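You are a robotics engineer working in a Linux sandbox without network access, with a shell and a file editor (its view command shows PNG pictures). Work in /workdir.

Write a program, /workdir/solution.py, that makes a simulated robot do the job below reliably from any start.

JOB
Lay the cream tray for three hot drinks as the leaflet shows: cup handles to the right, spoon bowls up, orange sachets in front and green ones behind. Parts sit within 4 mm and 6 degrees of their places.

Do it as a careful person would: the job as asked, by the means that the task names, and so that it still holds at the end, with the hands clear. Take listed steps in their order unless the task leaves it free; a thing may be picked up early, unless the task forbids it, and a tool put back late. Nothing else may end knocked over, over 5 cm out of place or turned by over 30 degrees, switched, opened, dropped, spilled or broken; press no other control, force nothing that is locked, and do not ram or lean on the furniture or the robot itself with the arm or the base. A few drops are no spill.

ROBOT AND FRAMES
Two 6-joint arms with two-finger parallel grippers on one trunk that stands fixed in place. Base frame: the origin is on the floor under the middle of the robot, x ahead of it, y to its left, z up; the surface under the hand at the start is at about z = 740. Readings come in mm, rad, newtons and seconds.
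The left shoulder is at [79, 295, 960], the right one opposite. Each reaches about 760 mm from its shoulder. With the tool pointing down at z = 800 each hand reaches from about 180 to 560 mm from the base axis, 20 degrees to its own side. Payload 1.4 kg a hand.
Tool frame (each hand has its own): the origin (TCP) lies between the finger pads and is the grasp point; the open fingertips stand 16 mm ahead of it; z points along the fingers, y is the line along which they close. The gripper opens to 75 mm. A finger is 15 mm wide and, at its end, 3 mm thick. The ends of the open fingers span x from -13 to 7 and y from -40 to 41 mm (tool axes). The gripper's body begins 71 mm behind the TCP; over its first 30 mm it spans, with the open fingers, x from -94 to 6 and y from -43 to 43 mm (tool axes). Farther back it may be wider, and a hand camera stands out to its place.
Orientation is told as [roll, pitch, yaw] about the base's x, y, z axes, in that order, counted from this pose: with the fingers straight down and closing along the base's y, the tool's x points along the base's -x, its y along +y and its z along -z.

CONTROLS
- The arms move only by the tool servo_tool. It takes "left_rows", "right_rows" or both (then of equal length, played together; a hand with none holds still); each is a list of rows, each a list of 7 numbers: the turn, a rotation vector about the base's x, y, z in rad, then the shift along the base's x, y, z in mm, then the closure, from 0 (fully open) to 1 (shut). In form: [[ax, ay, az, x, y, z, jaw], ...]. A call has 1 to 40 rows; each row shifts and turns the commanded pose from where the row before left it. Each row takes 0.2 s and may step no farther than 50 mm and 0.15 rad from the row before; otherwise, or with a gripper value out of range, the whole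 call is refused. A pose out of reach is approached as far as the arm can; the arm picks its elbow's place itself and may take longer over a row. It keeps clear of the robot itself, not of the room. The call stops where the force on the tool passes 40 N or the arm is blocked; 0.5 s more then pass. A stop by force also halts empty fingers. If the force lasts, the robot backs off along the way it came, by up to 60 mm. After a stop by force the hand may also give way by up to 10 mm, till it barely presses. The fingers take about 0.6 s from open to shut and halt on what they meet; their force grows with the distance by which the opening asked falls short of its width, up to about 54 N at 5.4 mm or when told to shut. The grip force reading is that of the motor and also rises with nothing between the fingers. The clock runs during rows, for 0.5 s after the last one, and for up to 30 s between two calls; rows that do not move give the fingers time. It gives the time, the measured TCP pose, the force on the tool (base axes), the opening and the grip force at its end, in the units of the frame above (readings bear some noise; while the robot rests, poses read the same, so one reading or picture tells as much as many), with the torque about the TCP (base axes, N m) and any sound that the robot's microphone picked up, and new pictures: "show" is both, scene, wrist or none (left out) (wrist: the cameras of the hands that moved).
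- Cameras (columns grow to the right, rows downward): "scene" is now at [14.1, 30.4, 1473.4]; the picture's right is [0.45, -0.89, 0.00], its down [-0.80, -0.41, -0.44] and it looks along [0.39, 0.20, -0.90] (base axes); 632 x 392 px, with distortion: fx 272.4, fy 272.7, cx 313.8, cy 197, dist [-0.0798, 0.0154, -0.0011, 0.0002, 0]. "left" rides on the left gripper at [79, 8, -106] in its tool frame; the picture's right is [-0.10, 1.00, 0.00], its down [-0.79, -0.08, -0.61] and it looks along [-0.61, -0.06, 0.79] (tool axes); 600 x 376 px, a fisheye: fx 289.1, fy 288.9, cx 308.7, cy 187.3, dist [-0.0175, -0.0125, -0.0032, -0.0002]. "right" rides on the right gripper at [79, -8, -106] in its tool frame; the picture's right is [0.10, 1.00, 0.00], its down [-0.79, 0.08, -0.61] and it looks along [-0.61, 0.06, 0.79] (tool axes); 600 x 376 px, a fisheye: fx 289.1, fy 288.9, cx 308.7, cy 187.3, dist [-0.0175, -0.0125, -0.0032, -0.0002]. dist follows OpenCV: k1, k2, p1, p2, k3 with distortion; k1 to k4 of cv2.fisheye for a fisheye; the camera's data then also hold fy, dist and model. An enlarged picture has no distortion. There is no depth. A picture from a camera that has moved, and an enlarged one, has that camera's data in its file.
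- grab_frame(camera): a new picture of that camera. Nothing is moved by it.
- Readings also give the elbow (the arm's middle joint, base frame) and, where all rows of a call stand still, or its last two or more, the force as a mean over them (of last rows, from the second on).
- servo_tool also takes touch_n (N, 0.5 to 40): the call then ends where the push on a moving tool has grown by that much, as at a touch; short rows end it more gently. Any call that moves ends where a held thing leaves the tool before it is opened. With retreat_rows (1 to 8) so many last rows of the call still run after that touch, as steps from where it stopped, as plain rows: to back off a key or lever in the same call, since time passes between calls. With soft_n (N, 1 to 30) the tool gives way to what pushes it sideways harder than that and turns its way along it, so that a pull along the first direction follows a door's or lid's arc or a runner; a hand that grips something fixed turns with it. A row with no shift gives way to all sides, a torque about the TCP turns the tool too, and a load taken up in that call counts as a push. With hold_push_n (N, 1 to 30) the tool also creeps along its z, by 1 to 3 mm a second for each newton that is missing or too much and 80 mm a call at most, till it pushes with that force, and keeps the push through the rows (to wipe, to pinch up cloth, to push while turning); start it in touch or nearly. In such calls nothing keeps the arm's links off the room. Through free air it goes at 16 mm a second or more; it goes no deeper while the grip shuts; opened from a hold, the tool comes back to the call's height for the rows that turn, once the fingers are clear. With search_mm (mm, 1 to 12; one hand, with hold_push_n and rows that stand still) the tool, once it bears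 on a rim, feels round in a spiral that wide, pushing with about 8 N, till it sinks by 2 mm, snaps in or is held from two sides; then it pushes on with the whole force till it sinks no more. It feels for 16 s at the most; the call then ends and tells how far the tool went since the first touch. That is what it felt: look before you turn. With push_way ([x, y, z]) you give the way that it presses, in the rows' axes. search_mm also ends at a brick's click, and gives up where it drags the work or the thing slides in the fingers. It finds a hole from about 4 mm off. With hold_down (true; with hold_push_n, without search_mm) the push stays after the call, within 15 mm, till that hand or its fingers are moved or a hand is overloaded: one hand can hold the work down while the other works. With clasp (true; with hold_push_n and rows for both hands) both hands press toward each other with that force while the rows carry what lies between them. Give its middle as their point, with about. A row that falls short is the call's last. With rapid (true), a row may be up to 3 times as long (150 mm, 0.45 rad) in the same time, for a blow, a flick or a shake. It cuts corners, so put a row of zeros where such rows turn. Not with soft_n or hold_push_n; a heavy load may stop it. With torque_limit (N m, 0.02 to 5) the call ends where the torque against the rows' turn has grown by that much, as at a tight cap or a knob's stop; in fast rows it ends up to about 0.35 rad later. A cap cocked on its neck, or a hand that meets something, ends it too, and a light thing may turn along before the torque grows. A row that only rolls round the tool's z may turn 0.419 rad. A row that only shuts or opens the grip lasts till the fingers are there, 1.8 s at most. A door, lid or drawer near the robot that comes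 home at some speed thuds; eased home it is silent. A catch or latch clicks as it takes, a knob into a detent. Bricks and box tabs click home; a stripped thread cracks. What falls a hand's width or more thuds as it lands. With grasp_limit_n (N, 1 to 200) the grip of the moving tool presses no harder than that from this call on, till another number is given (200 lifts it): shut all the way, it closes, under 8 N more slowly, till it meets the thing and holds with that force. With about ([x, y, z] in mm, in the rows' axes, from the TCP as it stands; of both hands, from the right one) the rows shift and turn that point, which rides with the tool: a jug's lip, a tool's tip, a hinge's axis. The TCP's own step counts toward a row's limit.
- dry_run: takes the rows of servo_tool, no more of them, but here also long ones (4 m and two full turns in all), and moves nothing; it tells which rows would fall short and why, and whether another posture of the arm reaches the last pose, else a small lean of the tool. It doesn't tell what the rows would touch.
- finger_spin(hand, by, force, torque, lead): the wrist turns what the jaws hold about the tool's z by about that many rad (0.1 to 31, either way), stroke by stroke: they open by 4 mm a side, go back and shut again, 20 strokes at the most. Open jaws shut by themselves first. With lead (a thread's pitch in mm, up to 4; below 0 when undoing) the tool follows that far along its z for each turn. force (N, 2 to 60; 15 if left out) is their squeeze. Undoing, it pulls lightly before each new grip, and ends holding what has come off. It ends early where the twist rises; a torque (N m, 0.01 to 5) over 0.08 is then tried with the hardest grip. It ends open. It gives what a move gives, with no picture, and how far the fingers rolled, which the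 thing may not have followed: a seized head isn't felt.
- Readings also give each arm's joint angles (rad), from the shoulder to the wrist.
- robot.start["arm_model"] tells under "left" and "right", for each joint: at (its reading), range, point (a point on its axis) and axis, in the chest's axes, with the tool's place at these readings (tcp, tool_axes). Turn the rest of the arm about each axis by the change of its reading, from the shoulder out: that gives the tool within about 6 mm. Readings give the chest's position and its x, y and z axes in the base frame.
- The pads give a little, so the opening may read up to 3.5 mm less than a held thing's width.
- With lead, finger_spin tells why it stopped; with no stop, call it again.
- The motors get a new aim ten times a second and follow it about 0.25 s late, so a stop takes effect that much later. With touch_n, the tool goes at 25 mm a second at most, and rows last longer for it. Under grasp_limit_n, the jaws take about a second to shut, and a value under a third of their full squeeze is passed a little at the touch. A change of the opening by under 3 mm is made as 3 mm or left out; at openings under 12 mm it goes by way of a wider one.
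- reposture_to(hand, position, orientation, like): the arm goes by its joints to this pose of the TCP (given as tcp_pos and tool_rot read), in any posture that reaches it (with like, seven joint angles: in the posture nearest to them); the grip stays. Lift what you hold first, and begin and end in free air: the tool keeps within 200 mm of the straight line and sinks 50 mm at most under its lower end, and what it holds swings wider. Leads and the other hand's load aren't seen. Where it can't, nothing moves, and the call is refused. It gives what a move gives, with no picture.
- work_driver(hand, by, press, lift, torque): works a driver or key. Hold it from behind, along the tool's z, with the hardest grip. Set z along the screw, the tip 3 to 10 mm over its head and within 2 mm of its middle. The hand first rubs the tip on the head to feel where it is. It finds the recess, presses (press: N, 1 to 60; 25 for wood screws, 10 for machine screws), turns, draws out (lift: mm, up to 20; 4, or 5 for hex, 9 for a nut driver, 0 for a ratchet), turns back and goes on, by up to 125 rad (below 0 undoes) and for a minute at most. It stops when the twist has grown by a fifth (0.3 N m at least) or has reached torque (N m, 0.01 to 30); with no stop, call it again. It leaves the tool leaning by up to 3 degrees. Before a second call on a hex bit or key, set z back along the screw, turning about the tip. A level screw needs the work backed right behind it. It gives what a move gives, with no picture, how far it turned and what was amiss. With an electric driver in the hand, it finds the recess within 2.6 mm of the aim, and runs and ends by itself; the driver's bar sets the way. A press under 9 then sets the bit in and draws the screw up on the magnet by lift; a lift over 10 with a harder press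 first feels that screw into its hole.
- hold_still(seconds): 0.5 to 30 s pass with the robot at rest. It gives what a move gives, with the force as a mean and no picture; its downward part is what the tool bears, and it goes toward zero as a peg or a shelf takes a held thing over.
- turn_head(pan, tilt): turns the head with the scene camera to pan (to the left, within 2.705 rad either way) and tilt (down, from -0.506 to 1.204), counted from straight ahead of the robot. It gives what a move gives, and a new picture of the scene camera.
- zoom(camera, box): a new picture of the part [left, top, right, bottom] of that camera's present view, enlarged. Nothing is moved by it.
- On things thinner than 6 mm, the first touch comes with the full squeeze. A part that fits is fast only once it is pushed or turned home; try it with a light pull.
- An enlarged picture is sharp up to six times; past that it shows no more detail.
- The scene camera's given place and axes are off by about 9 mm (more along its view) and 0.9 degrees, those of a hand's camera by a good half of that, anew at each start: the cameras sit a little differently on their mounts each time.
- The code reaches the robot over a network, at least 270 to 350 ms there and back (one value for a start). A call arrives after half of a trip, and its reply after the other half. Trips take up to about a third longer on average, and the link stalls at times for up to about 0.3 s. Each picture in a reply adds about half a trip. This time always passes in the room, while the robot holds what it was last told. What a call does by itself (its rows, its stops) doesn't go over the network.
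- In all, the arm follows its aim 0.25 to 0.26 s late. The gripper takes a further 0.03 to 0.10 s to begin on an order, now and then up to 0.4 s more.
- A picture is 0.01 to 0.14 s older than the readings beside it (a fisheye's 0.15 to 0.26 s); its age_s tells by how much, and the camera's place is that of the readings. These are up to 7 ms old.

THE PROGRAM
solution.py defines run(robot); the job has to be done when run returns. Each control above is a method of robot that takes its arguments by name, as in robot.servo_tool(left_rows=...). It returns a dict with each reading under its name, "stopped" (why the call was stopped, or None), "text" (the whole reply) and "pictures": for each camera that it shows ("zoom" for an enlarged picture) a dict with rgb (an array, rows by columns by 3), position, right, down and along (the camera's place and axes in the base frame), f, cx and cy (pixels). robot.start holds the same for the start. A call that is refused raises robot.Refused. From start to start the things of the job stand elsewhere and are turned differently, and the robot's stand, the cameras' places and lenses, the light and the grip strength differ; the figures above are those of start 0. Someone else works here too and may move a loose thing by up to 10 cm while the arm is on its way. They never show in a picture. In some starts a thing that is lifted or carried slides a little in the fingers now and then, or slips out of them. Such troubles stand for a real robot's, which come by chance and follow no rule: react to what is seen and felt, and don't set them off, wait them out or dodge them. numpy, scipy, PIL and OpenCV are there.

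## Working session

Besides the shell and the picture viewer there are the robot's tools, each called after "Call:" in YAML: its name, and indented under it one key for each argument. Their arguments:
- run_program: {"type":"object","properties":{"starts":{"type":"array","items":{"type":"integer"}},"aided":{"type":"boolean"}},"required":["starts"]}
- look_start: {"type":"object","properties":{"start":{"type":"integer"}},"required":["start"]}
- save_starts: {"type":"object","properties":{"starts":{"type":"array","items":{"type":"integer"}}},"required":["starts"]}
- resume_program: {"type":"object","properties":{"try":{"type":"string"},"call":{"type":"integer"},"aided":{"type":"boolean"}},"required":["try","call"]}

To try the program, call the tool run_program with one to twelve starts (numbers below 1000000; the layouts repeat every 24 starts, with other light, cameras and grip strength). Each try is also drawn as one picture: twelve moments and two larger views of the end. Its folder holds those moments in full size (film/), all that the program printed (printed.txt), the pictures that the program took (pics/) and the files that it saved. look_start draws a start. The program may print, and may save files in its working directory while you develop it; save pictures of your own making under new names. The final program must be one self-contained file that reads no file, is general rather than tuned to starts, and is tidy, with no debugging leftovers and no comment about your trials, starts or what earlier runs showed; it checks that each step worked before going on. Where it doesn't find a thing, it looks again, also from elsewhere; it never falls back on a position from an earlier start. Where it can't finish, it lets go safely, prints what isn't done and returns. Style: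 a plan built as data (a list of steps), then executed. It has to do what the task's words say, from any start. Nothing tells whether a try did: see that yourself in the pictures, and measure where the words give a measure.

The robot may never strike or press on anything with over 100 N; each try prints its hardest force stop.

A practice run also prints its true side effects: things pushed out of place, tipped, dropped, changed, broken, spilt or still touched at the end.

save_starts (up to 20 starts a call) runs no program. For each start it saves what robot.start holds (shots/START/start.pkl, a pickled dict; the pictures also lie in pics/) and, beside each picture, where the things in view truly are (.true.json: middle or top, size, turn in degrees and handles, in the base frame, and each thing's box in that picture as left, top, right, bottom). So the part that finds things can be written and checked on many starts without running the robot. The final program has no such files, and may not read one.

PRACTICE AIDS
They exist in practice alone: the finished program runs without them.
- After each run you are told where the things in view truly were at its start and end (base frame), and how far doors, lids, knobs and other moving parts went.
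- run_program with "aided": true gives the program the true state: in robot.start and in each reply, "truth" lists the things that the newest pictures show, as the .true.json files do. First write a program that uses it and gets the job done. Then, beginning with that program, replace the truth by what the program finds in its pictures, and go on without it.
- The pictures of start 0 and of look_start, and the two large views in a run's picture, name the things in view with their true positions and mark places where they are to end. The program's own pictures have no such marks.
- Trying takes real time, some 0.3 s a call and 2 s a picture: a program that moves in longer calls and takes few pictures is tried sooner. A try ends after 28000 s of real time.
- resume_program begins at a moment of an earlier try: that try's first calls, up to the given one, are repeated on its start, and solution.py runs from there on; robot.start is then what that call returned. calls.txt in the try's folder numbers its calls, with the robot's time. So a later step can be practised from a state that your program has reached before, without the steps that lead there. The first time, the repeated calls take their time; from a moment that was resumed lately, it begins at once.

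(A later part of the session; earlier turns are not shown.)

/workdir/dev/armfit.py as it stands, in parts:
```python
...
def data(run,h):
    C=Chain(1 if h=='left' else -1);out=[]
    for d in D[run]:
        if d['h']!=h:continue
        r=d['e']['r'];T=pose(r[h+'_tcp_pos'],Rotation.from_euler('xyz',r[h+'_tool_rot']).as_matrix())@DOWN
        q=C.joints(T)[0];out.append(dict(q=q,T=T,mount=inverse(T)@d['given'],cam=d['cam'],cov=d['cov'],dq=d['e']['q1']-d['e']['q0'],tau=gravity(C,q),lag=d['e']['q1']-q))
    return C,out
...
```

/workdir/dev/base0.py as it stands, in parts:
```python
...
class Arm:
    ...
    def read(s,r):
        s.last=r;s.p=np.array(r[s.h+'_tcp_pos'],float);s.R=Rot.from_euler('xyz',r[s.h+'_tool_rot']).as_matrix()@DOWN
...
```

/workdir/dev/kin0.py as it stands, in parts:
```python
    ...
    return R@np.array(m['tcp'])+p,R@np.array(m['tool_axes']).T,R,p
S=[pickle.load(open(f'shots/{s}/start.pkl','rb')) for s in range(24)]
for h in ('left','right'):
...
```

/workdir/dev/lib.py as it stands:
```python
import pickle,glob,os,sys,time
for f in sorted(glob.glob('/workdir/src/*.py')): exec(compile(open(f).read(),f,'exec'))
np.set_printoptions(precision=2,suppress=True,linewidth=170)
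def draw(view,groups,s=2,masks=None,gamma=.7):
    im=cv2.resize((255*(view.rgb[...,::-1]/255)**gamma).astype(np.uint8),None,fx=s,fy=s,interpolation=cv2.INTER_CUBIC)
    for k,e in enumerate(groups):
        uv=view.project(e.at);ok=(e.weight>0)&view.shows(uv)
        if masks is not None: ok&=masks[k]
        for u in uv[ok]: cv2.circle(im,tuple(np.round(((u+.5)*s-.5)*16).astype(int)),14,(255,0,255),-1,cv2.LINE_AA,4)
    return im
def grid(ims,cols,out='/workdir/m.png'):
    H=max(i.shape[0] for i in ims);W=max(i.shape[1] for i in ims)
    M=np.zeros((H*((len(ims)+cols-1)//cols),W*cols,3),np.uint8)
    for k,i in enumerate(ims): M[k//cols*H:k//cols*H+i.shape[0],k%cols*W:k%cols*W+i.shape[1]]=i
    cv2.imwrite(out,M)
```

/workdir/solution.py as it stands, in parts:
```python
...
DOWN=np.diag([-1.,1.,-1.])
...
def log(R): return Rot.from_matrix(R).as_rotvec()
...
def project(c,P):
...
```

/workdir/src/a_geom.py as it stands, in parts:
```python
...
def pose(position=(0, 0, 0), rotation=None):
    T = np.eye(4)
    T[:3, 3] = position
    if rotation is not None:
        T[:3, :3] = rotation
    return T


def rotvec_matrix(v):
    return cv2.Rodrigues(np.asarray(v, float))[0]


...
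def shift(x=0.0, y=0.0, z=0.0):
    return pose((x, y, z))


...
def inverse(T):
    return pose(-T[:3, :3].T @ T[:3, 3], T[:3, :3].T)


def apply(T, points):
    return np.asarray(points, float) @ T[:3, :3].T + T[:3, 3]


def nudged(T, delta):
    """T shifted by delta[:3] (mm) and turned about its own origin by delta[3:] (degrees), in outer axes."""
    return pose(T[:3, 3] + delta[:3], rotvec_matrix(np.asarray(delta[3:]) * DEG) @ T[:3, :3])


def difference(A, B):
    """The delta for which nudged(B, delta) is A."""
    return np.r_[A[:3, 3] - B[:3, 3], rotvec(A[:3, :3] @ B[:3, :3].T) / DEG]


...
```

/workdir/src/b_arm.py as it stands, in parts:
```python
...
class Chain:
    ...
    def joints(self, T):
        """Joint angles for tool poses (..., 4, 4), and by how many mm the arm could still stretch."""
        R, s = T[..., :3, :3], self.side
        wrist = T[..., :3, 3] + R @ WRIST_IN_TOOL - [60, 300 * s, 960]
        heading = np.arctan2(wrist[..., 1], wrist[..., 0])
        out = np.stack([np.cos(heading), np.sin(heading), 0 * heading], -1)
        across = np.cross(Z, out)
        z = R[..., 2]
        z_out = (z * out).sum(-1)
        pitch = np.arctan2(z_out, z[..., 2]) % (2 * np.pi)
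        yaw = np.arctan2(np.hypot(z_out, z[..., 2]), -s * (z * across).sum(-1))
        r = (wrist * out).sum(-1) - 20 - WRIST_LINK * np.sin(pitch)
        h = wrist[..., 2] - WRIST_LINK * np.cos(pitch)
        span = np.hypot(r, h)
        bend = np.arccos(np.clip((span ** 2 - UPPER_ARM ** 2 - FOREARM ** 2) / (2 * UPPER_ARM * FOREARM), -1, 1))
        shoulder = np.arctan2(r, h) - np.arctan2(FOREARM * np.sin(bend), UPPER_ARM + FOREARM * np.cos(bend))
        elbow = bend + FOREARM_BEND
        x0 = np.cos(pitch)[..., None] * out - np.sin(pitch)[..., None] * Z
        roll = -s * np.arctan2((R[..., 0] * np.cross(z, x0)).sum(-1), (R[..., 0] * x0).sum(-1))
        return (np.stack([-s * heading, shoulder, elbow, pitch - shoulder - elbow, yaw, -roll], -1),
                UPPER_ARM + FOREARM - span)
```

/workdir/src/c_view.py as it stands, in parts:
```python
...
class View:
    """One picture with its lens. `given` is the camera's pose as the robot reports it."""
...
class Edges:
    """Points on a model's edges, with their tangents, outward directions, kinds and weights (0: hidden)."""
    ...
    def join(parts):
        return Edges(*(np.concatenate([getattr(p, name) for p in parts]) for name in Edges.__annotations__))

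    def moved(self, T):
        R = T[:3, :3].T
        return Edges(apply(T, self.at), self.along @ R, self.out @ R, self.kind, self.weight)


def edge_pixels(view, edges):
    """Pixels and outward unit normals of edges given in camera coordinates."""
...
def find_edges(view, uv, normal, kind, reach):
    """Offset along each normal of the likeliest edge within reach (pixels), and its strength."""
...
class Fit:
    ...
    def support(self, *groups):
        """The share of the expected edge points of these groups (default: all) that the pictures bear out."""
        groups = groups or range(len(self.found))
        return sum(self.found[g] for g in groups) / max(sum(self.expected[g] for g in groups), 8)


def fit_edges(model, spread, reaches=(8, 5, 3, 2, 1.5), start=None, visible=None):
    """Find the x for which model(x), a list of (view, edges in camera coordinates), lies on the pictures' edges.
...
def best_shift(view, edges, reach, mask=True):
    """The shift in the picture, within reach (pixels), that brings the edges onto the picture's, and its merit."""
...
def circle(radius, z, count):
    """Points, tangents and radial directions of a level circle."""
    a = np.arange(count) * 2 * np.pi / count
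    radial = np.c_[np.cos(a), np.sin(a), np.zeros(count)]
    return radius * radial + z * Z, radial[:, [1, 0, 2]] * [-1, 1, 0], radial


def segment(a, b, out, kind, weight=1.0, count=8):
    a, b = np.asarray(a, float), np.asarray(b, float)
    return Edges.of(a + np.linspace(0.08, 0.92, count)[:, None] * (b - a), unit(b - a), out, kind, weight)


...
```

```bash
cd /workdir; sed -i 's/yaw, -roll\], -1)/yaw, roll], -1)/' src/b_arm.py; python3 dev/armfit.py
```

```text
(array([0.3, 0.6, 1.2, 0.3, 1.2, 0.5]), np.float64(58.28516672901014))
(array([0.3, 0.6, 1.2, 0.3, 1.2, 0.5]), np.float64(58.28516672901014))
007_start18 left [-1.13  1.15 -2.41  1.37 -1.13  1.79] [ 4.63 -1.83  1.92 -0.39 -0.23  0.05] [-0.   -0.05  0.3   0.33  0.33  0.55] rms [0.65 1.69 0.57 0.17 0.1  0.18]
[-0.46  0.8  -0.89  1.16 -1.02  2.72] [7.04 5.14 0.19 0.13 0.  ] [ 1 -1  1 -1 -1 -1]
[-0.91  1.29 -2.01  2.17 -1.17  2.09] [9.45 5.26 0.21 0.03 0.  ] [ 1  1 -1  1  1  1]
[-1.02  0.91 -1.6   1.66 -1.17  1.83] [10.59  5.03  0.   -0.12  0.01] [ 1  1 -1  1  1  1]
[-1.37  0.67 -0.75  1.36 -0.78  1.57] [8.35 5.16 0.08 0.01 0.  ] [ 1 -1  1  1 -1  1]
[-0.79  1.09 -1.4   1.86 -0.98  2.14] [8.29 5.46 0.43 0.06 0.01] [-1 -1  1 -1 -1 -1]
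[-0.86  0.89 -1.11  1.3  -1.35  1.77] [ 7.09  5.13  0.23 -0.09  0.01] [-1 -1  1  1  1  1]
[-1.66  0.69 -0.91  1.92 -0.99  1.47] [7.16 4.71 0.33 0.03 0.01] [ 1  1  1 -1 -1 -1]
[-0.82  1.04 -1.69  1.89 -1.17  1.87] [ 9.34  5.09  0.08  0.01 -0.  ] [-1  1 -1  1  1  1]
[-1.09  0.68 -0.88  1.58 -0.83  1.95] [10.95  5.25  0.16 -0.01  0.  ] [ 1  1 -1  1 -1 -1]
[-1.17  1.15 -1.13  1.4  -1.19  1.56] [ 4.9   4.99  0.08  0.04 -0.  ] [-1 -1  1 -1  1  1]
[-1.31  0.15 -0.08  1.25 -1.04  1.42] [ 9.46  5.09  0.13  0.03 -0.  ] [ 1  1 -1  1  1  1]
[-1.32  0.94 -1.03  1.6  -1.12  1.66] [ 6.2   5.28  0.24 -0.03 -0.  ] [-1 -1  1 -1  1 -1]
[-1.17  1.4  -2.29  2.33 -0.86  1.99] [12.67  5.45  0.34 -0.01 -0.  ] [ 1  1 -1  1 -1 -1]
[-1.    1.02 -1.21  1.57 -1.02  1.92] [ 8.9   5.24  0.15 -0.04  0.  ] [-1 -1  1  1 -1 -1]
[-1.01  0.63 -0.93  1.67 -1.18  1.73] [ 9.53  5.17  0.4  -0.02 -0.  ] [-1  1  1 -1  1  1]
[-1.14  0.65 -0.82  1.46 -0.96  1.95] [10.61  5.38  0.28 -0.01  0.  ] [ 1  1 -1  1 -1 -1]
[-0.73  1.35 -1.15  1.32 -0.95  2.24] [4.49 5.17 0.29 0.08 0.  ] [-1 -1  1 -1 -1 -1]
[-1.63  0.72 -0.68  1.45 -1.4   1.48] [ 5.75  5.26  0.5  -0.06  0.01] [ 1  1 -1 -1  1  1]
[-1.34  0.59 -0.49  1.31 -1.31  1.53] [ 5.81  5.26  0.49 -0.06  0.01] [-1  1 -1  1 -1 -1]
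[-1.31  0.66 -0.61  1.38 -1.37  1.54] [ 5.84  5.26  0.5  -0.06  0.01] [-1  1 -1  1 -1 -1]
[-1.25  0.72 -0.62  1.36 -1.25  1.6 ] [ 5.84  5.27  0.5  -0.06  0.01] [-1 -1  1 -1 -1 -1]
[-1.29  0.82 -0.65  1.38 -1.28  1.54] [ 5.83  5.27  0.5  -0.06  0.01] [-1 -1  1 -1 -1 -1]
[-1.31  0.75 -0.56  1.28 -1.29  1.53] [ 5.83  5.27  0.5  -0.06  0.01] [ 0 -1 -1  1  0  1]
[-1.3   0.8  -0.6   1.36 -1.31  1.53] [ 5.84  5.3   0.51 -0.06  0.01] [ 0 -1 -1  1  0 -1]
[-1.41  0.84 -0.74  1.41 -1.26  1.57] [ 5.77  5.31  0.51 -0.06  0.01] [ 1 -1  1 -1  1  1]
[-1.63  0.78 -0.64  1.37 -1.23  1.52] [ 5.72  5.3   0.51 -0.06  0.01] [ 1 -1  1 -1  1  1]
[-1.61  0.68 -0.52  1.3  -1.23  1.49] [ 5.74  5.31  0.51 -0.06  0.01] [ 1  1 -1  1  1  1]
[-1.62  0.61 -0.49  1.24 -1.28  1.48] [ 5.75  5.31  0.51 -0.06  0.01] [ 1  1 -1  1  1  1]
[-1.43  0.54 -0.35  1.01 -1.58  1.23] [ 5.71  5.31  0.6  -0.14  0.01] [-1 -1  1 -1  1  1]
[-0.98  0.54 -0.47  0.79 -1.29  1.49] [ 6.86  4.89  0.5  -0.31 -0.01] [-1  1 -1 -1  1  1]
[-0.74  0.96 -1.53  1.92 -0.8   2.24] [10.06  5.21  0.24  0.05 -0.  ] [-1  1 -1  1 -1 -1]
[-0.93  1.04 -1.02  1.3  -1.26  2.26] [ 6.13  5.22  0.32 -0.01  0.  ] [-1 -1  1 -1  1 -1]
[-1.29  1.19 -1.13  1.45 -1.04  1.95] [ 4.71  4.86  0.41 -0.    0.01] [ 1 -1  1 -1 -1 -1]
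[-1.27  0.77 -1.23  1.77 -0.93  1.64] [ 9.    4.92  0.15  0.07 -0.  ] [ 1  1 -1  1 -1  1]
[-1.11  0.79 -0.91  1.38 -1.19  1.67] [ 6.09  4.64  0.28 -0.   -0.  ] [ 1 -1  1 -1  1  1]
[-1.12  1.   -0.9   1.65 -1.31  1.84] [ 4.68  5.08  1.02  0.13 -0.02] [-1 -1  1 -1 -1 -1]
[-0.83  1.13 -1.54  1.64 -1.24  2.16] [6.21 4.87 0.07 0.01 0.  ] [-1  1 -1  1  1 -1]
[-1.23  0.84 -1.11  1.8  -0.91  1.84] [ 9.11  5.28  0.18 -0.05  0.  ] [ 1  1 -1  1 -1 -1]
[-0.69  1.09 -1.42  1.56 -1.18  2.08] [ 6.98  5.15  0.07 -0.01  0.  ] [-1 -1  1 -1  1  1]
[-1.2   0.56 -0.64  1.56 -1.24  1.45] [10.99  5.43  0.44  0.06 -0.  ] [ 1  1 -1  1  1  1]
[-1.03  1.04 -1.16  1.38 -1.1   1.68] [6.17 5.1  0.1  0.03 0.  ] [-1 -1  1  1  1  1]
[-1.2   0.32 -0.33  1.35 -1.    1.6 ] [ 8.59  5.29  0.19 -0.   -0.  ] [ 1  1 -1  1  1  1]
[-1.13  0.88 -1.15  1.51 -0.98  2.03] [ 7.46  4.94  0.06 -0.03  0.  ] [-1 -1  1 -1 -1 -1]
[-0.84  1.42 -1.21  1.31 -1.28  1.83] [ 3.56  4.6   0.42  0.18 -0.01] [-1 -1  1 -1 -1  1]
[-0.99  0.78 -1.06  1.64 -1.04  1.76] [ 8.82  5.23  0.26  0.09 -0.  ] [ 1  1 -1  1  1  1]
007_start18 right [-0.55  3.74 -4.61  4.11  2.28  1.42] [ 6.4   2.09 -3.95 -0.38 -0.12 -0.07] [-0.   -0.1   0.25  0.49  1.54 -0.36] rms [1.36 2.73 1.36 0.29 0.25 0.23]
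007_start14 left [-0.13 -1.81  0.71 -1.47 -0.71  0.7 ] [-4.53 -9.79  2.27 -0.13 -0.12  0.35] [-0.    0.1   0.09  0.42  0.53  1.45] rms [1.06 1.14 0.97 0.25 0.21 0.19]
007_start14 right [-0.8   2.33 -2.73  2.55  0.55  1.36] [ 8.31  4.46  1.97 -0.36 -0.19 -0.17] [ 0.   -0.06  0.11  0.41  0.1  -0.96] rms [1.12 2.45 1.08 0.25 0.14 0.19]
```

```bash
cd /workdir; cat > dev/t.py <<'E'
__name__='x'
exec(open('/workdir/dev/armfit.py').read())
def tool2(C,q,G):
    T=np.eye(4)
    for i,(point,axis,angle) in enumerate(zip(C.points,C.axes,q)):
        E=shift(*point)@nudged(np.eye(4),G[i])@shift(*-point)
        R=rotvec_matrix(axis*angle);T=T@E@pose(point-R@point,R)
    return T@C.rest
for run in D:
  for h in ('left','right'):
    C,O=data(run,h);M0=O[0]['mount']
    for name,sg,sb in (('base',0,0),('geom',1,0),('geom+bl',1,1),('base+bl',0,1)):
        Gs=np.full((6,6),1e-3);Gs[0]=[5,5,5,1,1,1e-3]
        if sg: Gs[1:]=[2,2,2,.4,.4,.4]
        sig=np.r_[[3]*6,[3]*3,[.4]*3,[1]*6,Gs.ravel(),[.5 if sb else 1e-4]*12]
        def res(y,w=True):
            x=y*sig;R=[]
            for o in O:
                q=o['q']+DEG*(x[:6]+x[12:18]*o['tau']+x[54:60]*np.tanh(o['dq']/.01)+x[60:66]*np.tanh(o['tau']/.03))
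                d=difference(tool2(C,q,x[18:54].reshape(6,6))@nudged(M0,x[6:12]),o['cam']);R.append(d*[2,2,2,8,8,8] if w else d)
            return np.r_[np.ravel(R),y] if w else np.array(R)
        y=np.zeros(66)
        for it in range(2):
            r=res(y);J=np.array([(res(y+1e-3*e)-r)/1e-3 for e in np.eye(66)]).T;y-=np.linalg.lstsq(J,r,rcond=None)[0]
        x=y*sig;print(run,h,name,'rms',res(y,False).std(0))
        if name=='geom+bl':print('  off',x[:6],'mount',x[6:12],'\n  comp',x[12:18],'bl',x[54:60],x[60:66]);print(x[18:54].reshape(6,6))
print(np.median([np.sqrt(np.diag(o['cov'])) for o in O],0))
E
python3 dev/t.py
```

```text
(array([0.3, 0.6, 1.2, 0.3, 1.2, 0.5]), np.float64(58.28516672901014))
(array([0.3, 0.6, 1.2, 0.3, 1.2, 0.5]), np.float64(58.28516672901014))
007_start18 left base rms [0.51 0.78 0.46 0.11 0.09 0.18]
007_start18 left geom rms [0.48 0.64 0.33 0.1  0.07 0.17]
007_start18 left geom+bl rms [0.41 0.49 0.27 0.06 0.07 0.1 ]
  off [-0.34  0.38 -0.31  0.97 -1.2   2.55] mount [ 4.55 -1.68  0.59 -0.36 -0.24  0.03] 
  comp [-0.   -0.    0.09  0.21 -0.1   0.01] bl [-0.09 -0.03 -0.01 -0.04 -0.13 -0.14] [-0.    0.01 -0.01  0.13  0.04  0.15]
[[ 7.25  2.14  0.27  0.13 -0.31  0.  ]
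 [ 0.37 -0.12  0.04  0.01  0.01  0.01]
 [ 0.07 -0.12 -0.48  0.04 -0.01  0.09]
 [ 0.02 -0.12 -0.63  0.09  0.02 -0.03]
 [ 0.81 -0.12  0.19  0.02 -0.02  0.03]
 [ 0.81 -0.26  0.4   0.02  0.05 -0.05]]
007_start18 left base+bl rms [0.43 0.55 0.33 0.07 0.08 0.11]
007_start18 right base rms [0.89 0.74 0.74 0.11 0.12 0.19]
007_start18 right geom rms [0.87 0.67 0.65 0.11 0.12 0.19]
007_start18 right geom+bl rms [0.72 0.62 0.42 0.09 0.09 0.15]
  off [ 0.62  0.03 -0.69  3.24  1.63  2.52] mount [ 6.82  2.99 -1.79 -0.18 -0.12 -0.09] 
  comp [-0.    0.04  0.05  0.23  0.64 -0.02] bl [-0.1  -0.08  0.01 -0.05 -0.09 -0.14] [ 0.    0.   -0.02  0.2  -0.02 -0.13]
[[13.04 -1.58 -0.87 -0.48  0.07  0.  ]
 [ 0.06 -0.11 -0.14 -0.28  0.    0.01]
 [ 0.07 -0.11 -0.59 -0.02 -0.01 -0.07]
 [-0.68 -0.11  1.1  -0.05  0.06 -0.  ]
 [ 0.4  -0.11 -2.02  0.03  0.04  0.12]
 [ 0.4  -0.8  -0.42  0.03  0.04  0.07]]
007_start18 right base+bl rms [0.73 0.67 0.52 0.08 0.1  0.15]
007_start14 left base rms [0.55 0.85 0.53 0.12 0.12 0.18]
007_start14 left geom rms [0.51 0.75 0.4  0.12 0.1  0.15]
007_start14 left geom+bl rms [0.43 0.66 0.33 0.06 0.07 0.11]
  off [-0.31  1.21 -0.39 -1.25 -1.11  0.53] mount [-5.54 -9.36  1.3  -0.03 -0.02  0.34] 
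  comp [-0.    0.    0.03  0.13  0.38 -0.01] bl [-0.06 -0.05 -0.   -0.04 -0.16 -0.13] [ 0.    0.03 -0.01  0.24  0.    0.07]
[[-3.28  0.43  0.96  0.06 -1.01  0.  ]
 [ 0.1   0.04  0.16  0.08  0.02  0.01]
 [ 0.15  0.04 -0.34 -0.04 -0.01  0.06]
 [ 0.29  0.04 -0.82 -0.   -0.02 -0.04]
 [ 0.47  0.04 -0.52  0.02 -0.05  0.03]
 [ 0.47 -0.58  0.01  0.02  0.01 -0.2 ]]
007_start14 left base+bl rms [0.46 0.7  0.4  0.07 0.08 0.12]
007_start14 right base rms [0.8  0.74 0.6  0.1  0.11 0.15]
007_start14 right geom rms [0.67 0.64 0.48 0.1  0.11 0.14]
007_start14 right geom+bl rms [0.52 0.53 0.36 0.07 0.08 0.1 ]
  off [ 0.07  0.09 -0.3   1.69  0.1   1.89] mount [ 8.5   3.36  1.2  -0.37 -0.08 -0.11] 
  comp [-0.    0.05  0.13  0.02  0.69  0.02] bl [-0.1  -0.06  0.   -0.07 -0.09 -0.08] [-0.    0.   -0.01  0.11  0.05  0.03]
[[ 9.77  0.02  0.08 -0.06 -0.56  0.  ]
 [-0.55 -0.5  -0.   -0.26  0.    0.01]
 [ 0.04 -0.5  -0.88 -0.06 -0.01 -0.05]
 [-0.48 -0.5   1.13  0.06  0.03  0.06]
 [-0.19 -0.5  -1.55  0.    0.04  0.36]
 [-0.19  0.53 -1.15  0.    0.03  0.21]]
007_start14 right base+bl rms [0.6  0.58 0.46 0.08 0.09 0.11]
[0.65 0.67 0.71 0.11 0.15 0.09]
```

```bash
cd /workdir
cat > dev/t.py <<'E'
exec(open('/workdir/dev/lib.py').read())
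L=pickle.load(open('runs/007_start18/log.pkl','rb'))
ims=np.array([e['r']['pictures']['left']['rgb'] for e in L if e.get('h')=='left' and e['r']['pictures']]).astype('f')
e=[e for e in L if e.get('h')=='left' and e['r']['pictures']][0];v=View(e['r']['pictures']['left']);r=e['r']
T=pose(r['left_tcp_pos'],Rotation.from_euler('xyz',r['left_tool_rot']).as_matrix())@DOWN
M=nudged(inverse(T)@v.given,np.array([4.55,-1.68,.59,-.36,-.24,.03]));print(inverse(T)@v.given)
m=ims.mean(0);s=4
im=cv2.resize((255*(m[140:330,130:500,::-1]/255)**.6).astype(np.uint8),None,fx=s,fy=s,interpolation=cv2.INTER_CUBIC)
for sg in (1,-1):
    for pl,col in (([(6.5,0,16),(6.5,0,3),(6.5,4.5,-60)],(0,0,255)),([(6.5,3,16),(6.5,5.5,3),(6.5,8.5,-12),(6.5,25,-51)],(0,255,0)),([(6.5,0,16),(-5.5,0,16),(-15,0,3),(-46,1.5,-31),(-60,2,-41),(-92,3,-53)],(255,0,0))):
        P=np.array(pl,float);P[:,1]=sg*(P[:,1]+37.5)
        P=np.concatenate([np.linspace(a,b,6) for a,b in zip(P,P[1:])])
        for u in v.project(apply(inverse(M),P)): cv2.circle(im,tuple(np.round((u+.5-[130,140])*s-.5).astype(int)),2,col,-1)
cv2.imwrite('m.png',im)
E
python3 dev/t.py
```

```text
[[  -0.1    -0.79   -0.61   79.48]
 [   1.     -0.08   -0.06    7.99]
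 [  -0.     -0.61    0.79 -105.7 ]
 [   0.      0.      0.      1.  ]]
```

View /workdir/m.png

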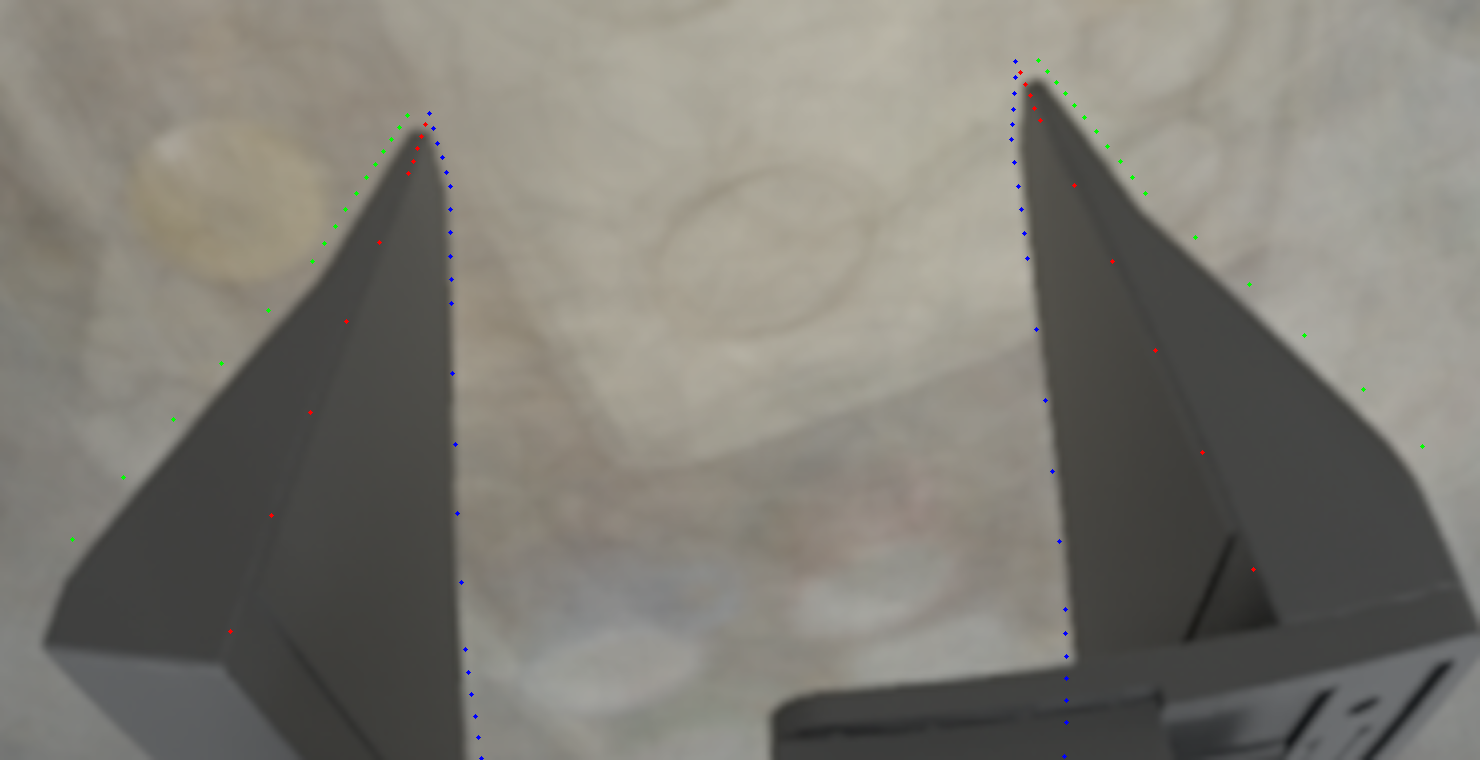

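```bash
cd /workdir; cat > dev/fingercal.py <<'E'
exec(open('/workdir/dev/lib.py').read())
F0=dict(tz=14.,o0=2.4,o1=7.5,z1=-12.,o2=23.5,z2=-51.,o3=24.,i0=.3,i1=.3,i2=1.5,i3=2.,fx=6.,bz=-59.)
NAMES=list(F0)
def finger_edges(w,F):
    F=type('F',(),F);parts=[]
    for s in (1,-1):
        f=lambda x,y,z:np.array([x,s*(w/2+y),z])
        parts+=[segment(f(F.fx,F.o0,13),f(F.fx,F.o1,F.z1),s*Y,DARK,1,14),segment(f(F.fx,F.o1,F.z1),f(F.fx,F.o2,F.z2),s*Y,DARK,1,20),
                segment(f(F.fx,F.o2,-53),f(F.fx,F.o3,-63),s*Y,DARK,1,5),
                segment(f(F.fx,.8,F.tz),f(F.fx,2,F.tz),Z,DARK,1,3),
                segment(f(5,F.i0,15),f(-5,F.i0,15),-s*Y,DARK,w>35,5),
                segment(f(-6,F.i0,14),f(-15,F.i1,3),-s*Y,DARK,w>35,6),
                segment(f(-15,F.i1,3),f(-46,F.i2,-31),-s*Y,DARK,w>35,14)]
    return Edges.join(parts)
def nominal(h):
    s=1 if h=='left' else -1
    return pose([79.5,8*s,-106],Rotation.from_matrix(np.array([[-.098*s,.995,0],[-.788,-.078*s,-.611],[-.608,-.06*s,.792]]).T).as_matrix())
def toolpose(r,h): return pose(r[h+'_tcp_pos'],Rotation.from_euler('xyz',r[h+'_tool_rot']).as_matrix())@DOWN
G=[]
for run,h,m in (('18','left',[4.55,-1.68,.59,-.36,-.24,.03]),('18','right',[6.82,2.99,-1.79,-.18,-.12,-.09]),('14','left',[-5.54,-9.36,1.3,-.03,-.02,.34]),('14','right',[8.5,3.36,1.2,-.37,-.08,-.11])):
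    L=[e['r'] for e in pickle.load(open(f'runs/007_start{run}/log.pkl','rb')) if e.get('h')==h and e['r']['pictures']]
    v=View(L[0]['pictures'][h]);v.rgb=np.mean([r['pictures'][h]['rgb'] for r in L],0).astype('f')
    G.append(dict(h=h,V=[(v,75.)],M=nudged(inverse(toolpose(L[0],h))@v.given,np.array(m)),sd=[.8,.8,1.5,.15,.15,.2],name=run))
L=[e['r'] for e in pickle.load(open(f'runs/006_start1/log.pkl','rb')) if e.get('h') and e['r']['pictures']][-11:]
G.append(dict(h='left',V=[(View(r['pictures']['left']),r['left_grip_width']) for r in L],M=nominal('left'),sd=[5,5,3,.3,.3,.3],name='series'))
for s in range(24):
    st=pickle.load(open(f'shots/{s}/start.pkl','rb'))
    for h in ('left','right'):G.append(dict(h=h,V=[(View(st['pictures'][h]),75.)],M=nominal(h),sd=[5,5,3,.3,.3,.3],name=s))
F=dict(F0)
for g in G:
    v,w=g['V'][0];sh,_=best_shift(v,finger_edges(w,F).moved(inverse(g['M'])),30)
    g['x']=np.r_[g['M'][:3,:3]@np.r_[-sh*.42,0],0,0,0] if g['sd'][0]>2 else np.zeros(6)
def mod(g,F):
    def model(x):
        f=F if len(x)==6 else {k:F[k]+x[6+i] for i,k in enumerate(NAMES)}
        return [(v,finger_edges(w,f).moved(inverse(nudged(g['M'],x[:6])))) for v,w in g['V']]
    return model
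n=len(NAMES)
for reach in (6,4,3,2,1.5,1.5):
    H=np.eye(n)*.3;b=np.zeros(n);rs=[]
    H[NAMES.index('fx'),NAMES.index('fx')]=4
    for g in G:
        g['f']=fit_edges(mod(g,F),g['sd'],(8,5,3,2) if reach==6 else (reach,2),start=g['x']);g['x']=g['f'].x
        if g['f'].support()<.5: continue
        x=np.r_[g['x'],np.zeros(n)];m=mod(g,F);base=m(x);pr=[m(x+.01*d) for d in np.eye(6+n)]
        Hh=np.zeros((6+n,6+n));bb=np.zeros(6+n);Hh[:6,:6]=np.diag(1/np.square(g['sd']));bb[:6]=-g['x']/np.square(g['sd'])
        for i,(v,e) in enumerate(base):
            uv,nm=edge_pixels(v,e);gap,st=find_edges(v,uv,nm,e.kind,reach)
            J=np.array([((v.project(p[i][1].at)-uv)*nm).sum(1)/.01 for p in pr]).T
            w=e.weight*np.clip((st-.015)/.06,0,1)/(1+(gap/(.5*reach))**2)**2
            Hh+=J.T@(J*w[:,None]);bb+=J.T@(w*gap);rs.append(np.sqrt((w*gap*gap).sum()/w.sum()))
        Ai=np.linalg.inv(Hh[:6,:6]);H+=Hh[6:,6:]-Hh[6:,:6]@Ai@Hh[:6,6:];b+=bb[6:]-Hh[6:,:6]@Ai@bb[:6]
    d=np.linalg.solve(H,b);F={k:F[k]+d[i] for i,k in enumerate(NAMES)};print(np.mean(rs),{k:round(float(x),2) for k,x in F.items()})
for g in G[:9]:print(g['name'],g['h'],g['x'],round(g['f'].support(),2),np.sqrt(np.diag(g['f'].covariance)))
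A=np.array([g['x'] for g in G[5:]]);print(A.mean(0),A.std(0),abs(A).max(0),min(g['f'].support() for g in G))
E
python3 dev/fingercal.py
```

```text
0.5919325505657895 {'tz': 14.06, 'o0': 2.79, 'o1': 7.35, 'z1': -12.49, 'o2': 23.56, 'z2': -51.47, 'o3': 23.75, 'i0': 0.21, 'i1': -0.15, 'i2': 1.91, 'i3': 2.0, 'fx': 6.15, 'bz': -59.0}
0.3806603379186154 {'tz': 14.19, 'o0': 2.88, 'o1': 7.41, 'z1': -12.44, 'o2': 23.65, 'z2': -51.44, 'o3': 23.74, 'i0': 0.22, 'i1': -0.12, 'i2': 1.97, 'i3': 2.0, 'fx': 6.17, 'bz': -59.0}
0.30957399315693335 {'tz': 14.26, 'o0': 2.94, 'o1': 7.46, 'z1': -12.42, 'o2': 23.65, 'z2': -51.29, 'o3': 23.65, 'i0': 0.24, 'i1': -0.09, 'i2': 1.99, 'i3': 2.0, 'fx': 6.12, 'bz': -59.0}
0.22307263146680054 {'tz': 14.33, 'o0': 2.97, 'o1': 7.5, 'z1': -12.4, 'o2': 23.57, 'z2': -50.95, 'o3': 23.5, 'i0': 0.24, 'i1': -0.09, 'i2': 2.0, 'i3': 2.0, 'fx': 6.05, 'bz': -59.0}
0.1880198158391005 {'tz': 14.31, 'o0': 2.97, 'o1': 7.5, 'z1': -12.43, 'o2': 23.46, 'z2': -50.73, 'o3': 23.42, 'i0': 0.23, 'i1': -0.1, 'i2': 1.99, 'i3': 2.0, 'fx': 6.03, 'bz': -59.0}
0.1847568120405031 {'tz': 14.3, 'o0': 2.96, 'o1': 7.49, 'z1': -12.44, 'o2': 23.41, 'z2': -50.63, 'o3': 23.4, 'i0': 0.23, 'i1': -0.1, 'i2': 1.98, 'i3': 2.0, 'fx': 6.03, 'bz': -59.0}
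18 left [ 0.35 -0.15  1.03  0.07  0.05 -0.06] 0.96 [0.24 0.39 0.46 0.11 0.13 0.15]
18 right [-0.08 -0.17 -1.6   0.   -0.01  0.  ] 0.96 [0.25 0.4  0.47 0.11 0.13 0.15]
14 left [ 0.24 -0.26  1.02  0.12  0.04 -0.1 ] 0.96 [0.23 0.39 0.46 0.11 0.13 0.15]
14 right [-0.17  0.15  0.33 -0.05  0.02  0.04] 0.96 [0.25 0.4  0.46 0.11 0.13 0.15]
series left [-2.2   0.11  8.66  0.05  0.22  0.04] 0.86 [0.15 0.21 0.22 0.06 0.1  0.09]
0 left [-1.6   0.7  -0.9   0.37 -0.03 -0.3 ] 0.92 [0.36 0.69 0.57 0.18 0.22 0.24]
0 right [ 7.56  2.81 -2.96  0.31 -0.03 -0.28] 0.96 [0.38 0.71 0.59 0.17 0.23 0.25]
1 left [-2.09 -0.07  8.5   0.01  0.17 -0.02] 0.94 [0.31 0.65 0.49 0.17 0.21 0.24]
1 right [ 2.16  1.29  2.25 -0.05 -0.08 -0.04] 0.94 [0.34 0.67 0.54 0.17 0.21 0.24]
[ 0.14  0.58  0.   -0.06 -0.02  0.01] [4.39 3.14 4.2  0.19 0.09 0.14] [10.25 10.23 11.1   0.43  0.23  0.3 ] 0.8578431372549019
```

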